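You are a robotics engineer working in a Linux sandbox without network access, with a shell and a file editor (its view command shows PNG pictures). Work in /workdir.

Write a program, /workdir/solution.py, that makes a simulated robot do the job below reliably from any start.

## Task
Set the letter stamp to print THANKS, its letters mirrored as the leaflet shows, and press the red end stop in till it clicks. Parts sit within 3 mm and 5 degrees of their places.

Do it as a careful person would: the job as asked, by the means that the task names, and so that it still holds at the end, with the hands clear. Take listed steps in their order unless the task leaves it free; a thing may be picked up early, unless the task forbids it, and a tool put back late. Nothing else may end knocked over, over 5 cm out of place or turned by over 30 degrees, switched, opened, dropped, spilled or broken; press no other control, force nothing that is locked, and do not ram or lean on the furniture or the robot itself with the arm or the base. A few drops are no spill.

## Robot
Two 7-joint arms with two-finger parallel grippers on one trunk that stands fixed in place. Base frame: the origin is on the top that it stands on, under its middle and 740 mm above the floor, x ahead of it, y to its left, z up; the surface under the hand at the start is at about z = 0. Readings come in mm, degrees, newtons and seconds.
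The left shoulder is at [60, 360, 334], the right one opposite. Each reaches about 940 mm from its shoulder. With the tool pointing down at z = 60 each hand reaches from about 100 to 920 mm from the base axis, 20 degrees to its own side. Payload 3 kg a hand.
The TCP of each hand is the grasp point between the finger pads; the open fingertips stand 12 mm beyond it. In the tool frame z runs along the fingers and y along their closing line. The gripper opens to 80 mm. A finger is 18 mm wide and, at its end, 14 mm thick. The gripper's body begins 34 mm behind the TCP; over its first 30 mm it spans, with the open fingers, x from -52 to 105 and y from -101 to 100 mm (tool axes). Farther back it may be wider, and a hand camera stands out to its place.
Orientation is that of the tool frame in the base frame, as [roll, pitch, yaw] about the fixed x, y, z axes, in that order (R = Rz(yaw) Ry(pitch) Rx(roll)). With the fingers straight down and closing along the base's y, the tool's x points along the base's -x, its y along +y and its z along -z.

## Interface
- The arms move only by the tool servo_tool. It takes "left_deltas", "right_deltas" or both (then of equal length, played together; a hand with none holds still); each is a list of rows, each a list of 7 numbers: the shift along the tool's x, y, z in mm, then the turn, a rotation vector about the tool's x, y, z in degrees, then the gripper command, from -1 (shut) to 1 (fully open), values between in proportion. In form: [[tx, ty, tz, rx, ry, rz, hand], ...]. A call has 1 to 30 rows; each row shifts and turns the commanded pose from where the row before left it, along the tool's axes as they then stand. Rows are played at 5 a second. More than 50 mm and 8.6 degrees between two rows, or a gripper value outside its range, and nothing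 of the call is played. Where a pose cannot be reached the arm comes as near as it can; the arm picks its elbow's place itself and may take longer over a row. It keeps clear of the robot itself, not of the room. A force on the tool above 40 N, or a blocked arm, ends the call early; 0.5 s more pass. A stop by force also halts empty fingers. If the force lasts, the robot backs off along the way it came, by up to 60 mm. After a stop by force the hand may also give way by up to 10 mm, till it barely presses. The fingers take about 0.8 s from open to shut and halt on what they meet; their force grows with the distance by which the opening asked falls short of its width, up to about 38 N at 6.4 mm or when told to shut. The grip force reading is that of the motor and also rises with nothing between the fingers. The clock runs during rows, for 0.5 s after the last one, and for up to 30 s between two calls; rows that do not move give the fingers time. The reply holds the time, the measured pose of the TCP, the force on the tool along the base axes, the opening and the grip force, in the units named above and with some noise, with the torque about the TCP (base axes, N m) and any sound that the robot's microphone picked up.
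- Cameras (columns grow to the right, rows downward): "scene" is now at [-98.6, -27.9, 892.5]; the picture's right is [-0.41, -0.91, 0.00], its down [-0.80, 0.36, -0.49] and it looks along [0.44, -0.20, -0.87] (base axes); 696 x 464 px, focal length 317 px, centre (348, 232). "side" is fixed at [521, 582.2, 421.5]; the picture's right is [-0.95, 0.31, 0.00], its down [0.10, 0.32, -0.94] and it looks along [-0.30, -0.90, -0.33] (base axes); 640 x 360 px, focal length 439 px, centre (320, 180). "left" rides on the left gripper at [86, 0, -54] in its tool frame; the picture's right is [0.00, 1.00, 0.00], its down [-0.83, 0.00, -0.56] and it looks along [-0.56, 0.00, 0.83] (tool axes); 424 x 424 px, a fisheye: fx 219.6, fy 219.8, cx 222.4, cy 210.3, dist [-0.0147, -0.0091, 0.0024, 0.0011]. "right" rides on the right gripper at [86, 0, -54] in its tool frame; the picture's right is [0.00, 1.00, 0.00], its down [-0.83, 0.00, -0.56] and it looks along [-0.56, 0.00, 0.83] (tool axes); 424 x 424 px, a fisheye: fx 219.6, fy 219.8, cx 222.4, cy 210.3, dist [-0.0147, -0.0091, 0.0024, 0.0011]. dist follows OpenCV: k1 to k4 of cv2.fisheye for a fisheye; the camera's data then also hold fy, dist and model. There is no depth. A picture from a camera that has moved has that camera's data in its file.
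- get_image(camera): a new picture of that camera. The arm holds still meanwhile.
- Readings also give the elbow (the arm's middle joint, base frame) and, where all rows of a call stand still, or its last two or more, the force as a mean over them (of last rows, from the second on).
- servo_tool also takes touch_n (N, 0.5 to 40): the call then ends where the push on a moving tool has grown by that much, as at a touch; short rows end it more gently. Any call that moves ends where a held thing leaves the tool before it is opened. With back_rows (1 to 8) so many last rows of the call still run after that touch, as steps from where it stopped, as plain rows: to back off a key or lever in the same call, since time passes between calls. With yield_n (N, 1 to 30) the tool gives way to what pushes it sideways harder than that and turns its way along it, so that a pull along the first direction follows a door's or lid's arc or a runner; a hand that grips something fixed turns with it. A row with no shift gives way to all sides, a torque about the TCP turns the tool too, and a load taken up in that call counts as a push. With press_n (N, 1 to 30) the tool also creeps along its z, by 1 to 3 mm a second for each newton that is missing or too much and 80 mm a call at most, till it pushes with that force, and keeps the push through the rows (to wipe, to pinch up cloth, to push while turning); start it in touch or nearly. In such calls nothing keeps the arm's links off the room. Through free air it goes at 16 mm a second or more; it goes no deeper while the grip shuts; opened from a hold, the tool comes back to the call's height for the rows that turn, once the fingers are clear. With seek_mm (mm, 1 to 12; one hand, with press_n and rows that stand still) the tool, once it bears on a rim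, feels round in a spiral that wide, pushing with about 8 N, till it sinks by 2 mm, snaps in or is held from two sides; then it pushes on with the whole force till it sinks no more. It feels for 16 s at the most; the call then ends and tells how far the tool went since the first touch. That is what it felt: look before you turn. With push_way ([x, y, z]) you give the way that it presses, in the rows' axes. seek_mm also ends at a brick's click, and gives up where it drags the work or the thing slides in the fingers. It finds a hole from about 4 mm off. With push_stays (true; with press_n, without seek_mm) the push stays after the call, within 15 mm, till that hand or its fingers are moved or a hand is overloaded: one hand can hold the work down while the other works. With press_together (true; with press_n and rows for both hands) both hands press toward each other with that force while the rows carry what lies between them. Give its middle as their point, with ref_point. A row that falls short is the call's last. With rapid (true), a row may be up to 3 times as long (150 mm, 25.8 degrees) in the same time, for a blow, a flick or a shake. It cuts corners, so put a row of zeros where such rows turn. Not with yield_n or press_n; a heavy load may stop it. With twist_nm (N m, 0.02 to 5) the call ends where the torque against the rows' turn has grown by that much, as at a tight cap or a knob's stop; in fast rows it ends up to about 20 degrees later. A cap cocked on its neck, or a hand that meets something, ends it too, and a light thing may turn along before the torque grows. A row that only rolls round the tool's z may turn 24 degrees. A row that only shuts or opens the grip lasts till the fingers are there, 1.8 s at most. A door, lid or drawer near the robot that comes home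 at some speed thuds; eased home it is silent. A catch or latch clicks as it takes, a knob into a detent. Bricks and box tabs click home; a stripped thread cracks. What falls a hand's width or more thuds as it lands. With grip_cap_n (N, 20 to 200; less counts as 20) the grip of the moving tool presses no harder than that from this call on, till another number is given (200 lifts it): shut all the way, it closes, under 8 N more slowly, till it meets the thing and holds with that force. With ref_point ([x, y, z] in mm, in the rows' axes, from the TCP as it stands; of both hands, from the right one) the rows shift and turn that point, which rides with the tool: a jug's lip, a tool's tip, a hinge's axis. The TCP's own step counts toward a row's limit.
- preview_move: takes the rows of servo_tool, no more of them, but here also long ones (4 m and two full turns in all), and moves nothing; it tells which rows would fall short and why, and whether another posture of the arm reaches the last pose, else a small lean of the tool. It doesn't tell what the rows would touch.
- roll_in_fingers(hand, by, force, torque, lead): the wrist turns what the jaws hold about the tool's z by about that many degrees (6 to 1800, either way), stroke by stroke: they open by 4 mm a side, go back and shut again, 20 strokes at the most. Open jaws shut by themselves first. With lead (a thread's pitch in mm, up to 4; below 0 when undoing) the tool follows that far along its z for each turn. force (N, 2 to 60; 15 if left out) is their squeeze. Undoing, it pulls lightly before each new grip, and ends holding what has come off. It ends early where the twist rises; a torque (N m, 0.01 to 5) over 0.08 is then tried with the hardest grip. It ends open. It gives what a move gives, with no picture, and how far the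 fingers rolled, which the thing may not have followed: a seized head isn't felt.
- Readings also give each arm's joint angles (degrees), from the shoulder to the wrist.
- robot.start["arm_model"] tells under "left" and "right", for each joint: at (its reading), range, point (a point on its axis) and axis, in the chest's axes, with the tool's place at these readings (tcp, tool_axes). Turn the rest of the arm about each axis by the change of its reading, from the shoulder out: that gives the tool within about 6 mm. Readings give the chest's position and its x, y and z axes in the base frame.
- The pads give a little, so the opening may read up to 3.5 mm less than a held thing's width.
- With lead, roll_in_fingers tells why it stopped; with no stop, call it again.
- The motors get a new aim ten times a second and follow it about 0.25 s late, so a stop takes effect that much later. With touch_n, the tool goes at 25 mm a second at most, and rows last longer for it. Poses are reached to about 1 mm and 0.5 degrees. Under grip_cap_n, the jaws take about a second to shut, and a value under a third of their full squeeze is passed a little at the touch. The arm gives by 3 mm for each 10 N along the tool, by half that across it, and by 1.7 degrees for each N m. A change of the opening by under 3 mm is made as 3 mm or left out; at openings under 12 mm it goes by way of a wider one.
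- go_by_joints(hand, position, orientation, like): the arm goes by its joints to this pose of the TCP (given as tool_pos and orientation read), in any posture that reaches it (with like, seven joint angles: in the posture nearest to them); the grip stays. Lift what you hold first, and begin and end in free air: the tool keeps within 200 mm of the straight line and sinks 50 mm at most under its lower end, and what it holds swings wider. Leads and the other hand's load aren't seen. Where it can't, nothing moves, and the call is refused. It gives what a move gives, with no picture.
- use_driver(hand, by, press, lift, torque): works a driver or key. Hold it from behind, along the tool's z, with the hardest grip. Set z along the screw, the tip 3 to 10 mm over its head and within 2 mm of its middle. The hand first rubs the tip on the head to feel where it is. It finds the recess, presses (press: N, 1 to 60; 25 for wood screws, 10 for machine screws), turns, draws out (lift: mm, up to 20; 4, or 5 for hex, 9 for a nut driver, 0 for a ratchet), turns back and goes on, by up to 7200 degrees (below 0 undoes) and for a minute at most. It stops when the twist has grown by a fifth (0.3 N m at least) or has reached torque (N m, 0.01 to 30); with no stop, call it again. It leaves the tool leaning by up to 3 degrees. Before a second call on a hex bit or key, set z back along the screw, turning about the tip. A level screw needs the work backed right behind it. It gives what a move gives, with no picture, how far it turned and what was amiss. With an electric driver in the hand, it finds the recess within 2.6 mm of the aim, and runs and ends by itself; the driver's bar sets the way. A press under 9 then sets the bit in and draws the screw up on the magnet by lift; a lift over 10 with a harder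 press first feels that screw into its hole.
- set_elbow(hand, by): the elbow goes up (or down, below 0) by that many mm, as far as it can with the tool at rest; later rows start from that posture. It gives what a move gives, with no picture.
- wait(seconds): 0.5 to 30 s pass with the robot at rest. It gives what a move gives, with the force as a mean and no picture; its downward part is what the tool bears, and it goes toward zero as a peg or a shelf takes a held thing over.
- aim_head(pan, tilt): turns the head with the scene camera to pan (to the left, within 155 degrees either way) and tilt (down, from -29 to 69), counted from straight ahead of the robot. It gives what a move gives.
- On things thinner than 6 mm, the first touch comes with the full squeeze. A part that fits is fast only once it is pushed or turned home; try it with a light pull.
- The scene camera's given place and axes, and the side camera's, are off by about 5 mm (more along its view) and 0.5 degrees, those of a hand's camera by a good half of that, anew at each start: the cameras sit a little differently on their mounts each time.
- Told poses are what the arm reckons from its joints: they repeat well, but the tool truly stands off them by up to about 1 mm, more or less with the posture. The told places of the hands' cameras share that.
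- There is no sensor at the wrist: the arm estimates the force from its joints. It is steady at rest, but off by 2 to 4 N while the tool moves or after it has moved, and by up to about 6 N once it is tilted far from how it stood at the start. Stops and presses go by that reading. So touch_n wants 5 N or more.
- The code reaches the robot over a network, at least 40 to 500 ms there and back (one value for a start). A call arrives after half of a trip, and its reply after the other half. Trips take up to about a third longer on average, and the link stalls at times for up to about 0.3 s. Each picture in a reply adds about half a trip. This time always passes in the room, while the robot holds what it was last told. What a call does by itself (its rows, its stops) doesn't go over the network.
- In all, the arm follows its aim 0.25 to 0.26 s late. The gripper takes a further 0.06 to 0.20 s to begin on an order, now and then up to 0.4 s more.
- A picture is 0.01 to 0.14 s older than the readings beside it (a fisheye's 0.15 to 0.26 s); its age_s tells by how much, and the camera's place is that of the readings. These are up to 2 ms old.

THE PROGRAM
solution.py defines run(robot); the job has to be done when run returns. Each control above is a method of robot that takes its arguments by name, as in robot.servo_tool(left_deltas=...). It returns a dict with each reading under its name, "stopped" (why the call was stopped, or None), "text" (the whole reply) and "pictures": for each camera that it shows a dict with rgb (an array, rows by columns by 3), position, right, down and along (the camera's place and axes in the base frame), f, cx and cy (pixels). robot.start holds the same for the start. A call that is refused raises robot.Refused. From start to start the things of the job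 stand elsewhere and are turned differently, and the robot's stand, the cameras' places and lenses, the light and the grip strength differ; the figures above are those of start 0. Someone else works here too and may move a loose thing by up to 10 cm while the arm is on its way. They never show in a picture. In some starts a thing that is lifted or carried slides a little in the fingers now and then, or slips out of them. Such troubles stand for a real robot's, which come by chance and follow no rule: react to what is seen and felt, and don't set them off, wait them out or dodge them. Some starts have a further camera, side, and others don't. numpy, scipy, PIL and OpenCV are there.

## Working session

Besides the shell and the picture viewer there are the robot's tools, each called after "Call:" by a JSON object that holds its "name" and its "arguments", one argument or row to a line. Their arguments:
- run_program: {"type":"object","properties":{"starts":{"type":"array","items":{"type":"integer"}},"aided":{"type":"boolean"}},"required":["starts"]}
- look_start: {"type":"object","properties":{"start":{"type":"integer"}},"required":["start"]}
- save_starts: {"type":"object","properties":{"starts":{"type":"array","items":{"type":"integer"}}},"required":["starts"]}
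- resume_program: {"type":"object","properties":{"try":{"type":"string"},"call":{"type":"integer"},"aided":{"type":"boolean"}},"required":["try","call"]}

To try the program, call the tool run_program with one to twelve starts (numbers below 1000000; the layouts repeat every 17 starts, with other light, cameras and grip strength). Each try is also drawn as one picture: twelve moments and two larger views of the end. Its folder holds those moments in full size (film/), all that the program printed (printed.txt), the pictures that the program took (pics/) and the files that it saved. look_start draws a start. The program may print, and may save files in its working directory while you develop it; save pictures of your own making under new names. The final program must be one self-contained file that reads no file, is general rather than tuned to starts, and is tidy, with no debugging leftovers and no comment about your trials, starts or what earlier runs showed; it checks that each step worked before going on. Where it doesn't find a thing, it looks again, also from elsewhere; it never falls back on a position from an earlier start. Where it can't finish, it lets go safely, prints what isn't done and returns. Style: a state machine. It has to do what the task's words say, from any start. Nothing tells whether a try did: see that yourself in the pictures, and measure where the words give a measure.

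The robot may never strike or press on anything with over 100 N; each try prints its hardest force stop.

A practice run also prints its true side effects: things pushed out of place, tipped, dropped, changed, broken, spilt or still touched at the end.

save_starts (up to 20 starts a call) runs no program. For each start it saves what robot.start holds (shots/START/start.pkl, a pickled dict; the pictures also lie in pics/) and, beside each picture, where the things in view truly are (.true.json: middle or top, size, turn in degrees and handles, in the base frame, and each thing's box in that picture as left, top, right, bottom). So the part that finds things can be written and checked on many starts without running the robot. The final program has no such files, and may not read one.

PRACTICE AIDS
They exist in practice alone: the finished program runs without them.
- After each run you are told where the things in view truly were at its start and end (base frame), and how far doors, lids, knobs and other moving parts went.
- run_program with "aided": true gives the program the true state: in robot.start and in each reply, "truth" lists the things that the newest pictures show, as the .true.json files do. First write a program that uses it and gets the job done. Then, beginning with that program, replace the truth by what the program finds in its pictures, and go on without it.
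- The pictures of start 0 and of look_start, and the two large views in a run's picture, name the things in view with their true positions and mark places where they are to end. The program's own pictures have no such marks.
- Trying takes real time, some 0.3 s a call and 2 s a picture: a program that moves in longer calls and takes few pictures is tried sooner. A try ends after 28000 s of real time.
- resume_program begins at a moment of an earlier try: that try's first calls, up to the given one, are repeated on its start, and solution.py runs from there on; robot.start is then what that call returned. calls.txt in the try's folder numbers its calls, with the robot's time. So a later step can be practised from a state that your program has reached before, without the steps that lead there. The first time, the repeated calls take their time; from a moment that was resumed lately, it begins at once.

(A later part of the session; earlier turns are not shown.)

```bash
cd /workdir; wc -l src/*.py; cat src/80_job.py
```

```text
  144 src/10_geometry.py
  105 src/20_kit.py
  253 src/30_robot.py
  151 src/40_view.py
  273 src/45_find.py
  200 src/50_arm.py
  204 src/60_scene.py
  254 src/70_plan.py
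  462 src/80_job.py
 2046 total
# ---------------------------------------------------------------- the job

class State(Enum):
    CALIBRATE = auto()
    FIND_STAMP = auto()
    SURVEY = auto()
    CHOOSE = auto()
    SEARCH = auto()
    REVIEW = auto()
    FETCH = auto()
    APPROACH = auto()
    GRIP = auto()
    CARRY = auto()
    SET_DOWN = auto()
    AIM = auto()
    LOWER = auto()
    CLOSE_UP = auto()
    CHECK_ROW = auto()
    PRESS = auto()
    CHECK_SPARES = auto()
    INSPECT = auto()
    RECOVER = auto()
    WITHDRAW = auto()
    DONE = auto()


class Job:
    """The state machine: each state is a method that returns the next state."""

    MOST_SETBACKS = 30
    MOST_DEAD_ENDS = 5
    MOST_STEPS = 600
    TOUCH = 10.0
    HARDEST_PRESS = 32.0
    SLOT_DEPTH = RIM - SLOT_FLOOR
    SHORT_OF_ROW = (4, 7, 13)  # how far from the row a letter goes into the slot, from try to try
    SEARCH_HEIGHTS = (260, 220, 300)
    # Places for the camera: in the base frame to find the stamp, then in the bench's frame.
    FIRST_LOOKOUTS = ((290, -100), (290, -30), (330, 120), (200, -150), (300, 300))
    SURVEY_LOOKOUTS = ((-200, -30), (0, -30), (200, -30))
    MORE_LOOKOUTS = ((0, -200), (200, -170), (-200, -190), (-200, 130), (0, 90), (200, 90),
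                     (280, 0), (-320, 0), (-300, 280), (280, 260))

    def __init__(self, robot):
        self.scene = Scene()
        self.hands = Hands(robot, self.scene)
        self.plan = None
        self.hold = None  # the tool's pose in the frame of the part that it holds
        self.way_out = None  # a clear pose straight back from where the hand is at work
        self.last_seen = None  # where a part that has gone missing was last
        self.searches = 0  # how often the next part has been sought in vain
        self.approaches = 0  # how often the way down to it has proved too narrow
        self.dead_ends = 0  # how often no plan has been left
        self.misses = 0  # how often the part in hand has not gone into the slot
        self.mishap = False  # whether the holder may have been disturbed since it was last seen
        self.falls = 0  # how often a part has slipped out
        self.falls_checked = 0  # and how many of these the spare letters have been seen after
        self.clicked = False
        self.faults = ["the stamp is not inspected"]

    def run(self):
        state, setbacks = State.CALIBRATE, 0
        for step in itertools.count():
            if state is State.DONE:
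                break
            if (step > self.MOST_STEPS or setbacks > self.MOST_SETBACKS
                    or self.dead_ends > self.MOST_DEAD_ENDS):
                state = State.WITHDRAW
            try:
                state = getattr(self, state.name.lower())()
            except Setback as setback:
                print(f"{state.name}: {setback}")
                setbacks += 1
                self.mishap |= state not in (State.CHOOSE, State.APPROACH, State.GRIP)
                state = State.DONE if state is State.WITHDRAW else State.RECOVER
        faults = [f"the {part.title} is not in its place" for part in self.scene.to_do()]
        faults += [] if self.clicked else ["the end stop has not clicked"]
        if faults or self.faults:
            print(f"Not done: {'; '.join(faults or self.faults)}.")
        else:
            print(f"Done: the stamp is set to {WORD} and its end stop has clicked.")

    @property
    def arm(self):
        return self.hands.working

    @property
    def load(self):
        """The box of the part in hand, in the tool's frame."""
        return self.plan.part.bounds.moved(inverse(self.hold))

    def look_at_table(self, point, height):
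        view = self.hands.look_from((*point[:2], height))
        if view:
            self.scene.notice(view)
        return view

    def out_of_reach(self, part):
        """The setback that no plan is left; poses that have failed get another chance."""
        self.dead_ends += 1
        for arm in self.hands.arms.values():
            arm.shunned.clear()
        return Setback(f"no hand reaches the {part.title}")

    def check_hold(self):
        if not self.arm.holding:
            raise Setback(f"the {self.plan.part.title} has slipped out")

    def in_slot_by(self, x, y, z):
        """The tool's pose that has the part in hand so far from its place."""
        return self.scene.stamp @ shift(x, y, z) @ self.plan.part.place() @ self.hold

    def height_in_slot(self, tool):
        """How far the part in hand is above the slot's floor with the tool at a pose."""
        return (tool @ inverse(self.hold))[2, 3] - SLOT_FLOOR - HALF_HEIGHT

    def hover(self):
        """Bring the hand over the part that is to be picked."""
        self.hands.work_with(self.plan.side)
        self.arm.open_to(self.plan.pick.opening)
        self.hands.travel(self.arm, self.plan.pick.posture)

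    def leave(self):
        """Back out of where the hand is at work."""
        self.arm.go(self.way_out, speed=60)
        self.way_out = None

    def let_go(self):
        self.arm.open_to(self.plan.put.opening)
        self.hold = None
        self.leave()

    # -- the states

    def calibrate(self):
        for arm in self.hands.arms.values():
            for _ in range(3):
                mount, share = find_mount(arm.picture(), arm.gap)
                if share > 0.6:
                    arm.mount = mount
                    break
        self.arm.go(shift(z=max(0, 360 - self.arm.tool[2, 3])) @ self.arm.aim)
        return State.FIND_STAMP

    def find_stamp(self):
        scene, views = self.scene, []
        for x, y in self.FIRST_LOOKOUTS:
            scene.bench = None
            view = self.hands.look_from((x, y, 430), headings=(180, 210, 150))
            if not view:
                continue
            views.append(view)
            bench, score = find_holder(views, ((120, 620), (-700, 600)))
            if score < 0.6:
                continue
            scene.bench = bench if bench[0, 1] > 0 else bench @ turn("z", 180)
            view = self.hands.look_from((*bench[:2, 3], 400))
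            if not view:
                continue
            views.append(view)
            bench, share = fit_holder(view, scene.bench, (5, 5, 0, 0, 0, 3), (5, 3, 2, 1.5))
            leaflet, score = find_leaflet(views, bench)
            if share > 0.7 and score > 0.5:
                scene.bench, scene.stamp = bench, orient_holder(view, bench)
                scene.leaflet = leaflet
                return State.SURVEY
        raise Setback("the holder and the leaflet were not found")

    def survey(self):
        for x, y in self.SURVEY_LOOKOUTS:
            self.look_at_table(carry(self.scene.bench, (x, y, 0)), 290)
        return State.CHOOSE

    def choose(self):
        scene = self.scene
        if self.falls == 0:
            scene.note_homes()
        if self.mishap:
            return State.REVIEW
        if scene.row == scene.wanted and not self.clicked:
            return State.PRESS
        if not scene.to_do():
            return State.INSPECT if self.falls_checked == self.falls else State.CHECK_SPARES
        part = scene.to_do()[0]
        if part.pose is None:
            return State.SEARCH if self.searches < len(self.SEARCH_HEIGHTS) else State.WITHDRAW
        self.plan = plan_for(self.hands, part)
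        if self.plan is None:
            self.last_seen, part.pose = part.pose[:3, 3], None
            scene.strays.append(self.last_seen)
            raise self.out_of_reach(part)
        return State.APPROACH

    def search(self):
        """Look at whatever has not been made out yet, then from ever more places."""
        scene, part = self.scene, self.scene.to_do()[0]
        lookouts = [carry(scene.bench, (x, y, 0))
                    for x, y in self.SURVEY_LOOKOUTS + self.MORE_LOOKOUTS]
        if self.last_seen is not None:
            lookouts = sorted([self.last_seen, *lookouts],
                              key=lambda point: np.linalg.norm(point - self.last_seen))
        height, visited = self.SEARCH_HEIGHTS[self.searches], []
        self.searches += 1
        while part.pose is None:
            strays = [stray for stray in scene.strays
                      if all(np.linalg.norm(stray - point) > 25 for point in visited)]
            if strays:
                visited.append(min(strays, key=lambda p: np.linalg.norm(p - self.arm.tool[:3, 3])))
                self.look_at_table(visited[-1], 170) or self.look_at_table(visited[-1], 240)
            elif lookouts:
                self.look_at_table(lookouts.pop(0), height)
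            else:
                raise Setback(f"the {part.title} was not found")
        self.searches = 0
        return State.CHOOSE

    def review(self):
        """After a mishap, see how the row sits and whether a lost part lies on the holder."""
        scene, self.mishap = self.scene, False
        view = self.look_at_table(scene.stamp[:3, 3], 240)
        if not view or not scene.follow_stamp(view):
            return State.CHOOSE
        unseen = scene.follow_row(view)
        if scene.row and not scene.in_place(scene.row[-1], scene.row[-1].pose):
            scene.row.pop()
        lost = scene.find_lost(view, unseen) if scene.missing() else None
        if lost is None:
            return State.CHOOSE
        self.plan = Planner(self.hands, scene.missing()[0]).off_the_holder(lost)
        return State.FETCH if self.plan else State.CHOOSE

    def fetch(self):
        """Go for a part that lies anyhow on the holder; it is looked at once it is on the table."""
        self.hover()
        return State.GRIP

    def approach(self):
        """Hover over the part, and see that it still lies there and the way down is free."""
        scene, plan, part = self.scene, self.plan, self.plan.part
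        self.hover()
        view = self.arm.look()
        self.last_seen, part.seen_from = plan.pose[:3, 3], np.inf
        scene.notice(view)
        if part.pose is not None and part.seen_from == np.inf:
            scene.find_again(view, part)
        if part.pose is None or part.seen_from == np.inf:
            if part.pose is not None:
                self.arm.shunned.append(plan.pick.hover)
            part.pose = None
            scene.notice(view)
            return State.CHOOSE
        pose = min(part.likenesses(part.pose), key=lambda pose: apart(pose, plan.pose)[1])
        distance, angle = apart(pose, plan.pose)
        pick = distance < 10 and angle < 15 and Planner(self.hands, part).station(
            plan.side, pose, plan.grip, self.arm.joints, leeway=min(3, 1 + self.approaches / 2))
        if not pick:
            self.approaches += 1
            return State.CHOOSE
        self.plan, self.approaches = plan._replace(pose=pose, pick=pick), 0
        return State.GRIP

    def grip(self):
        arm, part, pick = self.arm, self.plan.part, self.plan.pick
        arm.open_to(pick.opening)
        self.way_out = pick.hover
        arm.go(between(pick.tool, pick.hover, min(1, 45 / apart(pick.tool, pick.hover)[0])),
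               speed=70)
        arm.go(pick.tool, speed=25, touch=self.TOUCH)
        arm.open_to(0)
        widest = self.plan.grip.width + 3 if self.plan.rest is None else pick.opening - 2
        if not min(WIDTHS.values()) - 4 < arm.gap < widest:
            raise Setback(f"the fingers missed the {part.title}")
        hold = inverse(self.plan.pose) @ arm.tool
        self.hold = hold @ shift(y=inverse(hold)[1, 3])  # the fingers centre the part
        part.pose, self.misses = None, 0
        self.leave()
        return State.CARRY

    def carry(self):
        self.check_hold()
        self.hands.travel(self.arm, self.plan.put.posture, [self.load])
        self.check_hold()
        return State.AIM if self.plan.rest is None else State.SET_DOWN

    def set_down(self):
        arm, put = self.arm, self.plan.put
        self.way_out = put.hover
        arm.go(between(put.tool, put.hover, min(1, 30 / apart(put.tool, put.hover)[0])), speed=70)
        arm.move(put.tool, speed=15, touch=self.TOUCH)
        self.check_hold()
        self.let_go()
        self.last_seen = self.plan.rest[:3, 3]
        self.scene.strays.append(self.last_seen)
        self.scene.notice(arm.look())
        return State.CHOOSE

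    def aim(self):
        """Over the slot, see how the part sits in the fingers and where the slot is."""
        arm, plan = self.arm, self.plan
        view = arm.look()
        self.check_hold()
        hold = find_hold(view, plan.part, arm.tool, self.hold)
        if hold is None:
            raise Setback(f"the {plan.part.title} is not seen between the fingers")
        self.hold = hold
        self.scene.follow_stamp(view, [self.load.moved(arm.tool, 1.0)])
        put = Planner(self.hands, plan.part).station(
            plan.side, self.scene.stamp @ plan.part.place(), plan.grip._replace(hold=hold),
            arm.joints, leeway=1.0)
        if put is None or apart(put.tool, plan.put.tool)[1] > 15:
            raise Setback(f"the {plan.part.title} has slid too far in the fingers")
        self.plan = plan._replace(put=put)
        return State.LOWER

    def lower(self):
        """Lower the part into the slot: a letter short of its place, the stop's peg in its hole."""
        arm, part, row = self.arm, self.plan.part, self.scene.row
        pads = carry(self.hold, PAD_CORNERS)
        over_rim = self.SLOT_DEPTH + 2.5
        lowest = max(0.5, self.SLOT_DEPTH - HALF_HEIGHT + 1 - pads[:, 2].min())
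        if part.name == STOP:
            x, last_x = -2.5, 0
        else:
            x = -self.SHORT_OF_ROW[self.misses] - max(0, pads[:, 0].max() - part.width / 2)
            x -= self.scene.slack(row[-1]) if row else 0
            x = last_x = max(x, part.width / 2 - ROW_END - part.place()[0, 3])
        self.way_out = self.in_slot_by(x, 0, Planner.SLOT_LIFT)
        self.hands.sounds.clear()
        arm.go(self.in_slot_by(x, 0, 36), speed=40)
        arm.take_bearings()
        if not arm.move(self.in_slot_by(x, 0, over_rim), speed=20, touch=self.TOUCH):
            if last_x != x:
                arm.move(self.in_slot_by(last_x, 0, over_rim), speed=5, touch=self.TOUCH)
            arm.move(self.in_slot_by(last_x, 0, lowest), speed=8, touch=self.TOUCH)
        self.check_hold()
        if lowest + 2.5 < self.height_in_slot(arm.tool) < over_rim + 1:
            arm.seek(self.TOUCH, 2 + self.misses)
            self.check_hold()
        if self.height_in_slot(arm.tool) > self.SLOT_DEPTH - 3.5:
            self.leave()
            self.misses += 1
            if self.misses < len(self.SHORT_OF_ROW):
                return State.AIM
            raise Setback(f"the {part.title} does not go into the slot")
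        if part.name != STOP:
            return State.CLOSE_UP
        part.pose = arm.tool @ inverse(self.hold)
        self.let_go()
        return State.CHECK_ROW

    def close_up(self):
        """Slide the letter up to the row, with the pads kept behind its front."""
        arm, part = self.arm, self.plan.part
        overhang = carry(self.hold, PAD_CORNERS)[:, 0].max() - part.width / 2 + 1
        if overhang > 0:
            pose, back = arm.tool @ inverse(self.hold), -(overhang + 1.5) * self.scene.stamp[:3, 0]
            arm.open_to(self.plan.put.opening)
            arm.go(shift(*back) @ arm.aim, speed=10)
            arm.open_to(0)
            self.check_hold()
            self.hold = inverse(pose) @ arm.tool
        height = self.height_in_slot(arm.aim)
        arm.move(self.in_slot_by(0, 0, height), speed=5, touch=self.TOUCH)
        self.way_out = shift(z=Planner.SLOT_LIFT - height) @ arm.aim
        part.pose = arm.tool @ inverse(self.hold)
        self.let_go()
        return State.CHECK_ROW

    def check_row(self):
        scene, part = self.scene, self.plan.part
        view = self.arm.look()
        scene.follow_stamp(view)
        self.last_seen, part.pose = part.pose[:3, 3], scene.find_in_slot(view, part)
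        if not scene.in_place(part, part.pose):
            raise Setback(f"the {part.title} is not seen in its place")
        scene.row.append(part)
        print(f"The {part.title} is in the slot.")
        return State.CHOOSE

    def press(self):
        """Press the stop down with the shut fingers, harder and harder till it clicks."""
        scene, stop = self.scene, self.scene.parts[STOP]
        self.plan = Planner(self.hands, stop).pressing()
        if self.plan is None:
            raise self.out_of_reach(stop)
        self.hover()
        arm = self.arm
        scene.follow_stamp(arm.look())
        arm.open_to(0)

        def fingertips_at(height):
            return scene.stamp @ shift(z=height) @ stop.place() @ self.plan.grip.hold

        self.way_out = fingertips_at(Planner.SLOT_LIFT)
        arm.go(fingertips_at(14), speed=25, touch=self.TOUCH, rest=2)
        unloaded = arm.force[2]
        for height in [9, 5, *range(2, -20, -2)]:
            stopped = arm.move(fingertips_at(height), speed=6, rest=2)
            push, proud = arm.force[2] - unloaded, arm.tool[2, 3] - fingertips_at(0)[2, 3]
            self.clicked = proud < 2.5 and self.hands.heard("snap", "click")
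            if stopped or (self.clicked and push > 10) or push > (
                    self.HARDEST_PRESS if proud < 8 else 15):
                break
        self.leave()
        if not self.clicked:
            if proud > 2.5:
                scene.row.pop().pose[2, 3] += proud
            raise Setback(f"the end stop stands {proud:.0f} mm proud and has not clicked")
        return State.CHOOSE

    def check_spares(self):
        """See whether a falling part has upset a spare letter."""
        self.falls_checked = self.falls
        for spare in self.scene.spares:
            if spare.home is not None:
                spare.seen_from = np.inf
                self.look_at_table(spare.home[:3, 3], 220)
        return State.CHOOSE

    def inspect(self):
        """See from above that every part sits in its place."""
        scene, doubted = self.scene, self.scene.wanted
        for x in (0, 40, -40):
            view = doubted and self.hands.look_from(carry(scene.stamp, (x, 0, 240)))
            if view and scene.follow_stamp(view):
                doubted = [part for part in doubted
                           if not scene.in_place(part, scene.find_in_slot(view, part))]
        self.faults = [f"the {part.title} is not seen in its place" for part in doubted]
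        return State.WITHDRAW

    def recover(self):
        """Back away, and have a part that is still in the fingers set down on the table."""
        arm = self.arm
        if self.hold is not None and not arm.holding:
            self.hold, self.last_seen = None, arm.tool[:3, 3]
            self.falls += 1
        if self.hold is None and arm.holding:
            arm.open_to(arm.gap + 8)
        way_out, self.way_out = self.way_out, None
        if way_out is not None:
            arm.move(way_out, touch=20)
        if self.hold is None:
            return State.FIND_STAMP if self.scene.leaflet is None else State.CHOOSE
        plan, tilt = self.plan, tilt_of(self.plan.pick.tool)
        for put, rest in Planner(self.hands, plan.part).places(
                arm.side, plan.grip, tilt, tilt, arm.tool[:3, 3], arm.joints):
            self.plan = plan._replace(put=put, rest=rest)
            return State.CARRY
        raise Setback(f"there is no room to set the {plan.part.title} down")

    def withdraw(self):
        """Leave nothing in the fingers, and the hand clear of the table's things."""
        if self.recover() is State.CARRY:
            self.carry()
            self.set_down()
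        if self.scene.bench is not None:
            self.hands.travel(self.arm, PARKED)
        return State.DONE


def run(robot):
    Job(robot).run()
```

```bash
cd /workdir; cat src/70_plan.py
```

```text
# ---------------------------------------------------------------- planning

# hold: the tool's pose in the part's frame. width: of the part between the fingers.
Grip = namedtuple("Grip", "hold width cost")
# A tool pose at a part, the fingers' opening, a clear pose above it and the arm's posture there.
Station = namedtuple("Station", "tool opening hover posture cost")
# pose: the part's, as it is picked. rest: its pose on the table afterwards; None for the slot.
Plan = namedtuple("Plan", "part pose side grip pick put rest")

PAD_CLEARANCE = 2.0
SHIFTING_TILTS = (0, 10, 20, 30, 40, 53, -18, -32)
CRAMPED_LEANS = lattice(span(-45, 60, 7.5), (0, -6, 6, -11, 11, -15, 15))  # tilt, way off middle
TURN_OVER_TILTS = ((48, -32), (-32, 48))


def padded_at(point, heading, tilt):
    """The tool pose that has the middle of the pads at a point."""
    return shift(*point) @ downward(heading, tilt) @ shift(*-PAD_MIDDLE)


def pad_reach(tilt):
    """How far a pad stands out from its middle, sideways and downward."""
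    return carry(turn("y", tilt), PAD_CORNERS - PAD_MIDDLE).max(0)[[0, 2]]


def setting_grips(part):
    """Grips that leave the pads above the rim and clear of the neighbour as a part is set."""
    if part.name == STOP:
        options = [(0, tilt, abs(tilt - 72)) for tilt in (62, 72, 80, 90)]
    else:
        options = [(heading, tilt, 5 * abs(tilt) - 3 * min(tilt, 0))
                   for heading in (0, 180) for tilt in (0, 12, 24, 36, -12, -24)]
    for heading, tilt, cost in options:
        sideways, down = pad_reach(tilt)
        x = min(0, part.width / 2 - PAD_CLEARANCE - sideways)
        z = 7 if part.name == STOP else RIM - SLOT_FLOOR - HALF_HEIGHT + PAD_CLEARANCE + down
        yield Grip(padded_at((x, 0, z), heading, tilt), 2 * HALF_DEPTH, cost)


def pressing_grips():
    """Poses in which the shut fingers' lowest edge bears on the stop, clear of the last letter."""
    options = [(0, 0, -4, 0), (180, 0, -4, 0), (0, 35, -4, 150), (0, 55, -4, 200), (0, 72, -4, 250)]
    options += [(heading, tilt, -9, 300) for heading in (90, -90) for tilt in (0, 20, -20)]
    wide, _, long = PAD_CORNERS.max(0)
    for heading, tilt, x, cost in options:
        hold = (shift(x, 0, HALF_HEIGHT) @ downward(heading, tilt)
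                @ shift(np.sign(tilt) * wide, 0, -long))
        yield Grip(hold, 2 * HALF_DEPTH, cost)


def shifting_grips(part, pose, cramped=False):
    """Grips to move a part on the table, or to turn it over toward a better rest.

    Each comes with the hand's tilt at letting go and with the tilt at which the part would rest.
    For a cramped place they are more finely graded, and take the part high up and off its middle.
    """
    centre, yaw = pose[:3, 3], level_axis(pose)
    floor = carry(pose, part.corners)[:, 2].min()
    floor = RIM if SLOT_FLOOR - 3 < floor < RIM else floor
    top = carry(pose, part.body.corners())[:, 2].max()
    needed = part.turns_needed(pose)
    leans = CRAMPED_LEANS if cramped else lattice(SHIFTING_TILTS, [0])
    for step in range(0, 360, 5 if cramped else 15):
        heading, skew = yaw + step, abs((step + 45) % 90 - 45)
        frame = level(*centre[:2], heading)
        width = 2 * np.abs(carry(inverse(frame) @ pose, part.corners)[:, 1]).max()
        for tilt, aside in leans:
            height = max(top - 4 * (not cramped), floor + PAD_CLEARANCE + pad_reach(tilt)[1])
            tool = padded_at(carry(frame, (aside, 0, height)), heading, tilt)
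            cost = 5000 * (needed > 0) + abs(tilt) + (40 + skew) * (skew > 0 or width > 30)
            yield Grip(inverse(pose) @ tool, width, cost + (6 + skew / 3) * abs(aside)), tilt, tilt
        for tilt, last in TURN_OVER_TILTS if skew == 0 and width < 31 else ():
            way = np.sign(last - tilt)
            turned = part.resting(downward(0, tilt + 90 * way) @ inverse(downward(heading, tilt))
                                  @ pose)
            if part.turns_needed(turned) < needed:
                aside = way * max(0, PAD_CLEARANCE + 1 + pad_reach(last)[1] - turned[2, 3])
                height = max(centre[2], floor + PAD_CLEARANCE + pad_reach(tilt)[1])
                tool = padded_at(carry(frame, (aside, 0, height)), heading, tilt)
                yield Grip(inverse(pose) @ tool, width, 0), last, tilt + 90 * way


class Planner:
    """Chooses the arm, the grip and the poses that take one part nearer to its place."""

    CHANGE_OF_ARM = 80
    # Ways up from a part, as (toward the camera's side, up), in the order of preference.
    WAYS_UP = ((0, 100), (0, 65), (-50, 75), (50, 75), (0, 40), (-60, 45), (60, 45))
    SLOT_LIFT = 45

    def __init__(self, hands, part, absent=None, more=()):
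        self.scene, self.arms, self.part = hands.scene, hands.arms, part
        self.sides = sorted(SIDES, key=lambda side: side != hands.working.side)
        self.near = {side: hands.arms[side].joints for side in SIDES}
        obstacles = self.scene.obstacles(without=(part, absent)) + list(more)
        self.spaces = {side: Space(side, obstacles, PARKED) for side in SIDES}

    def station(self, side, pose, grip, near, leeway=0.0):
        """How an arm comes to a grip on the part in a pose, or None if it cannot."""
        space, tool = self.spaces[side], pose @ grip.hold
        in_slot = self.scene.in_slot(pose)
        for play in (11, 6):
            points = HAND_SKIN if in_slot else hand_points(grip.width + play)
            room = space.hand_room(tool, points)[0] + leeway
            if room > 0:
                break
        if room <= 0 or carry(tool, points)[:, 2].min() < 1 or not space.posture([tool], near):
            return None
        load = carry(inverse(grip.hold), self.part.bounds.skin(8))
        forward = np.cross((0, 0, 1), tool[:3, 1])
        for rank, (out, up) in enumerate([(0, self.SLOT_LIFT)] if in_slot else self.WAYS_UP):
            tools = [shift(*share * (out * forward + (0, 0, up))) @ tool
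                     for share in (1, 0.75, 0.5, 0.25)]
            rooms = space.hand_room(tools, np.vstack([points, load]) if out else points) + leeway
            found = (rooms.min() > 0 and rooms[0] > 5
                     and not any(map(self.arms[side].shuns, (tool, tools[0])))
                     and space.posture([*tools[::2], tool], near))
            if found:
                cost = found[1] + 25 * rank + 12 * max(0, 4 - room) + 15 * (11 - play)
                return Station(tool, grip.width + play, tools[0], found[0], cost)
        return None

    @property
    def goal(self):
        return self.scene.stamp @ self.part.place() if self.part.home is None else self.part.home

    def last_grips(self):
        """The arms and grips that can put the part in its place, each after its cost."""
        grips = setting_grips(self.part)
        if self.part.home is not None:
            grips = [grip for grip, *_ in shifting_grips(self.part, self.goal) if grip.width < 30]
        options = [(grip.cost + self.CHANGE_OF_ARM * rank, side, grip)
                   for grip in grips for rank, side in enumerate(self.sides)
                   if self.station(side, self.goal, grip, self.near[side])]
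        return sorted(options, key=lambda option: option[0])

    def direct(self, pose, any_will_do=False):
        """The cheapest plan that brings the part to its place with one grip, from a pose."""
        if self.part.turns_needed(pose):
            return None
        best, least = None, np.inf
        for (cost, side, grip), twin in itertools.product(self.last_grips, self.part.twins):
            if best and (any_will_do or cost + 100 > least):
                break
            pick = self.station(side, pose @ twin, grip, self.near[side])
            put = pick and self.station(side, self.goal, grip, pick.posture)
            if put and cost + pick.cost + put.cost < least:
                best = Plan(self.part, pose @ twin, side, grip, pick, put, self.part.home)
                least = cost + pick.cost + put.cost
        return best

    def free_spots(self, start, count=10):
        """Roomy spots on the table, near a point and near the stamp, best first."""
        points = carry(self.scene.bench, lattice(span(-280, 280, 20), span(-220, 200, 20), [12]))
        room = np.min([box.distance(points) for box in self.spaces[self.sides[0]].all_boxes], 0)
        cost = (0.4 * np.linalg.norm(points - start, axis=1) - 3 * np.minimum(room, 90)
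                + 0.6 * np.linalg.norm(points - self.scene.bench[:3, 3], axis=1))
        spots = []
        for k in np.argsort(cost):
            if room[k] > 35 and all(np.linalg.norm(points[k] - spot) > 55 for spot in spots):
                spots.append(points[k])
        return spots[:count]

    def places(self, side, grip, tilt, resting_tilt, start, near):
        """Stations at which a held part can be set down, each with how it will then rest."""
        back = inverse(grip.hold)
        for x, y, _ in self.free_spots(start):
            found = []
            for heading in range(0, 360, 30):
                leaning, rest = (downward(heading, angle) @ back for angle in (tilt, resting_tilt))
                leaning[:2, 3] = rest[:2, 3] = x, y
                put = self.station(side, self.part.resting(leaning), grip, near)
                found += [(put, self.part.resting(rest))] if put else []
            yield from sorted(found, key=lambda option: option[0].cost)

    def leads_on(self, rest):
        """Whether the part could be set, or turned over further, from a pose."""
        if not self.part.turns_needed(rest):
            return self.direct(rest, any_will_do=True) is not None
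        return any(self.station(side, rest, grip, PARKED) for side in self.sides
                   for grip, tilt, resting_tilt in shifting_grips(self.part, rest)
                   if tilt != resting_tilt)

    def picks(self, grips):
        """Where either arm can take the part, in the order of the grips' costs."""
        for grip, *tilts in sorted(grips, key=lambda option: option[0].cost):
            for rank, side in enumerate(self.sides):
                pick = self.station(side, self.part.pose, grip, self.near[side])
                if pick:
                    yield grip.cost + pick.cost + self.CHANGE_OF_ARM * rank, side, grip, tilts, pick

    def can_pick(self):
        return any(self.picks(shifting_grips(self.part, self.part.pose)))

    def pressing(self):
        """The cheapest plan that brings the fingertips down on the stop."""
        options = self.picks((grip, 0, 0) for grip in pressing_grips())
        for _, side, grip, _, pick in sorted(options, key=lambda option: option[0]):
            return Plan(self.part, self.part.pose, side, grip, pick, pick, None)
        return None

    def by_way_of_table(self, away_from=None, cramped=False):
        """A plan that sets the part down where, or how, it can be gripped better."""
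        pose = self.part.pose
        options = itertools.islice(self.picks(shifting_grips(self.part, pose, cramped)),
                                   60 if cramped else 6)
        for _, side, grip, tilts, pick in sorted(options, key=lambda option: option[0])[:6]:
            plans = (Plan(self.part, pose, side, grip, pick, put, rest)
                     for put, rest in self.places(side, grip, *tilts, pose[:3, 3], pick.posture)
                     if away_from is None or np.linalg.norm(rest[:3, 3] - away_from) > 130)
            tried = []
            for plan in itertools.islice(plans, 30):
                if self.leads_on(plan.rest):
                    return plan
                tried.append(plan)
            if tried and tilts[0] != tilts[1]:  # turning it over is a gain in itself
                return tried[0]
        return None

    def off_the_holder(self, pose):
        """A plan that takes a part, which lies anyhow near a pose, with the fingers wide apart."""
        for tilt, side, heading in itertools.product((0, 15, 30), self.sides, (0, 180)):
            z = PAD_CLEARANCE + pad_reach(tilt)[1] - HALF_HEIGHT
            grip = Grip(padded_at((0, 0, z), heading, tilt), 50, 0)
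            pick = self.station(side, pose, grip, self.near[side])
            places = pick and self.places(side, grip, tilt, tilt, pose[:3, 3], pick.posture)
            for put, rest in places or ():
                return Plan(self.part, pose, side, grip, pick, put, rest)
        return None

    def plan(self):
        return self.direct(self.part.pose) or self.by_way_of_table()


def plan_for(hands, part):
    """A plan for a part, or else for another one that has to be moved first.

    That is one which the growing row would put out of reach, or one that hems the part in.
    """
    scene = hands.scene
    others = [other for other in scene.on_table() if other is not part and other in scene.wanted]
    for other in others:
        if not Planner(hands, other, more=scene.row_before(other)).can_pick():
            plan = Planner(hands, other).by_way_of_table()
            if plan:
                return plan
    plan = Planner(hands, part).plan()
    for other in sorted(others, key=lambda other: apart(other.pose, part.pose)[0])[:3]:
        if plan is None and Planner(hands, part, absent=other).plan():
            plan = Planner(hands, other).by_way_of_table(away_from=part.pose[:3, 3])
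    return plan or Planner(hands, part).by_way_of_table(cramped=True)
```

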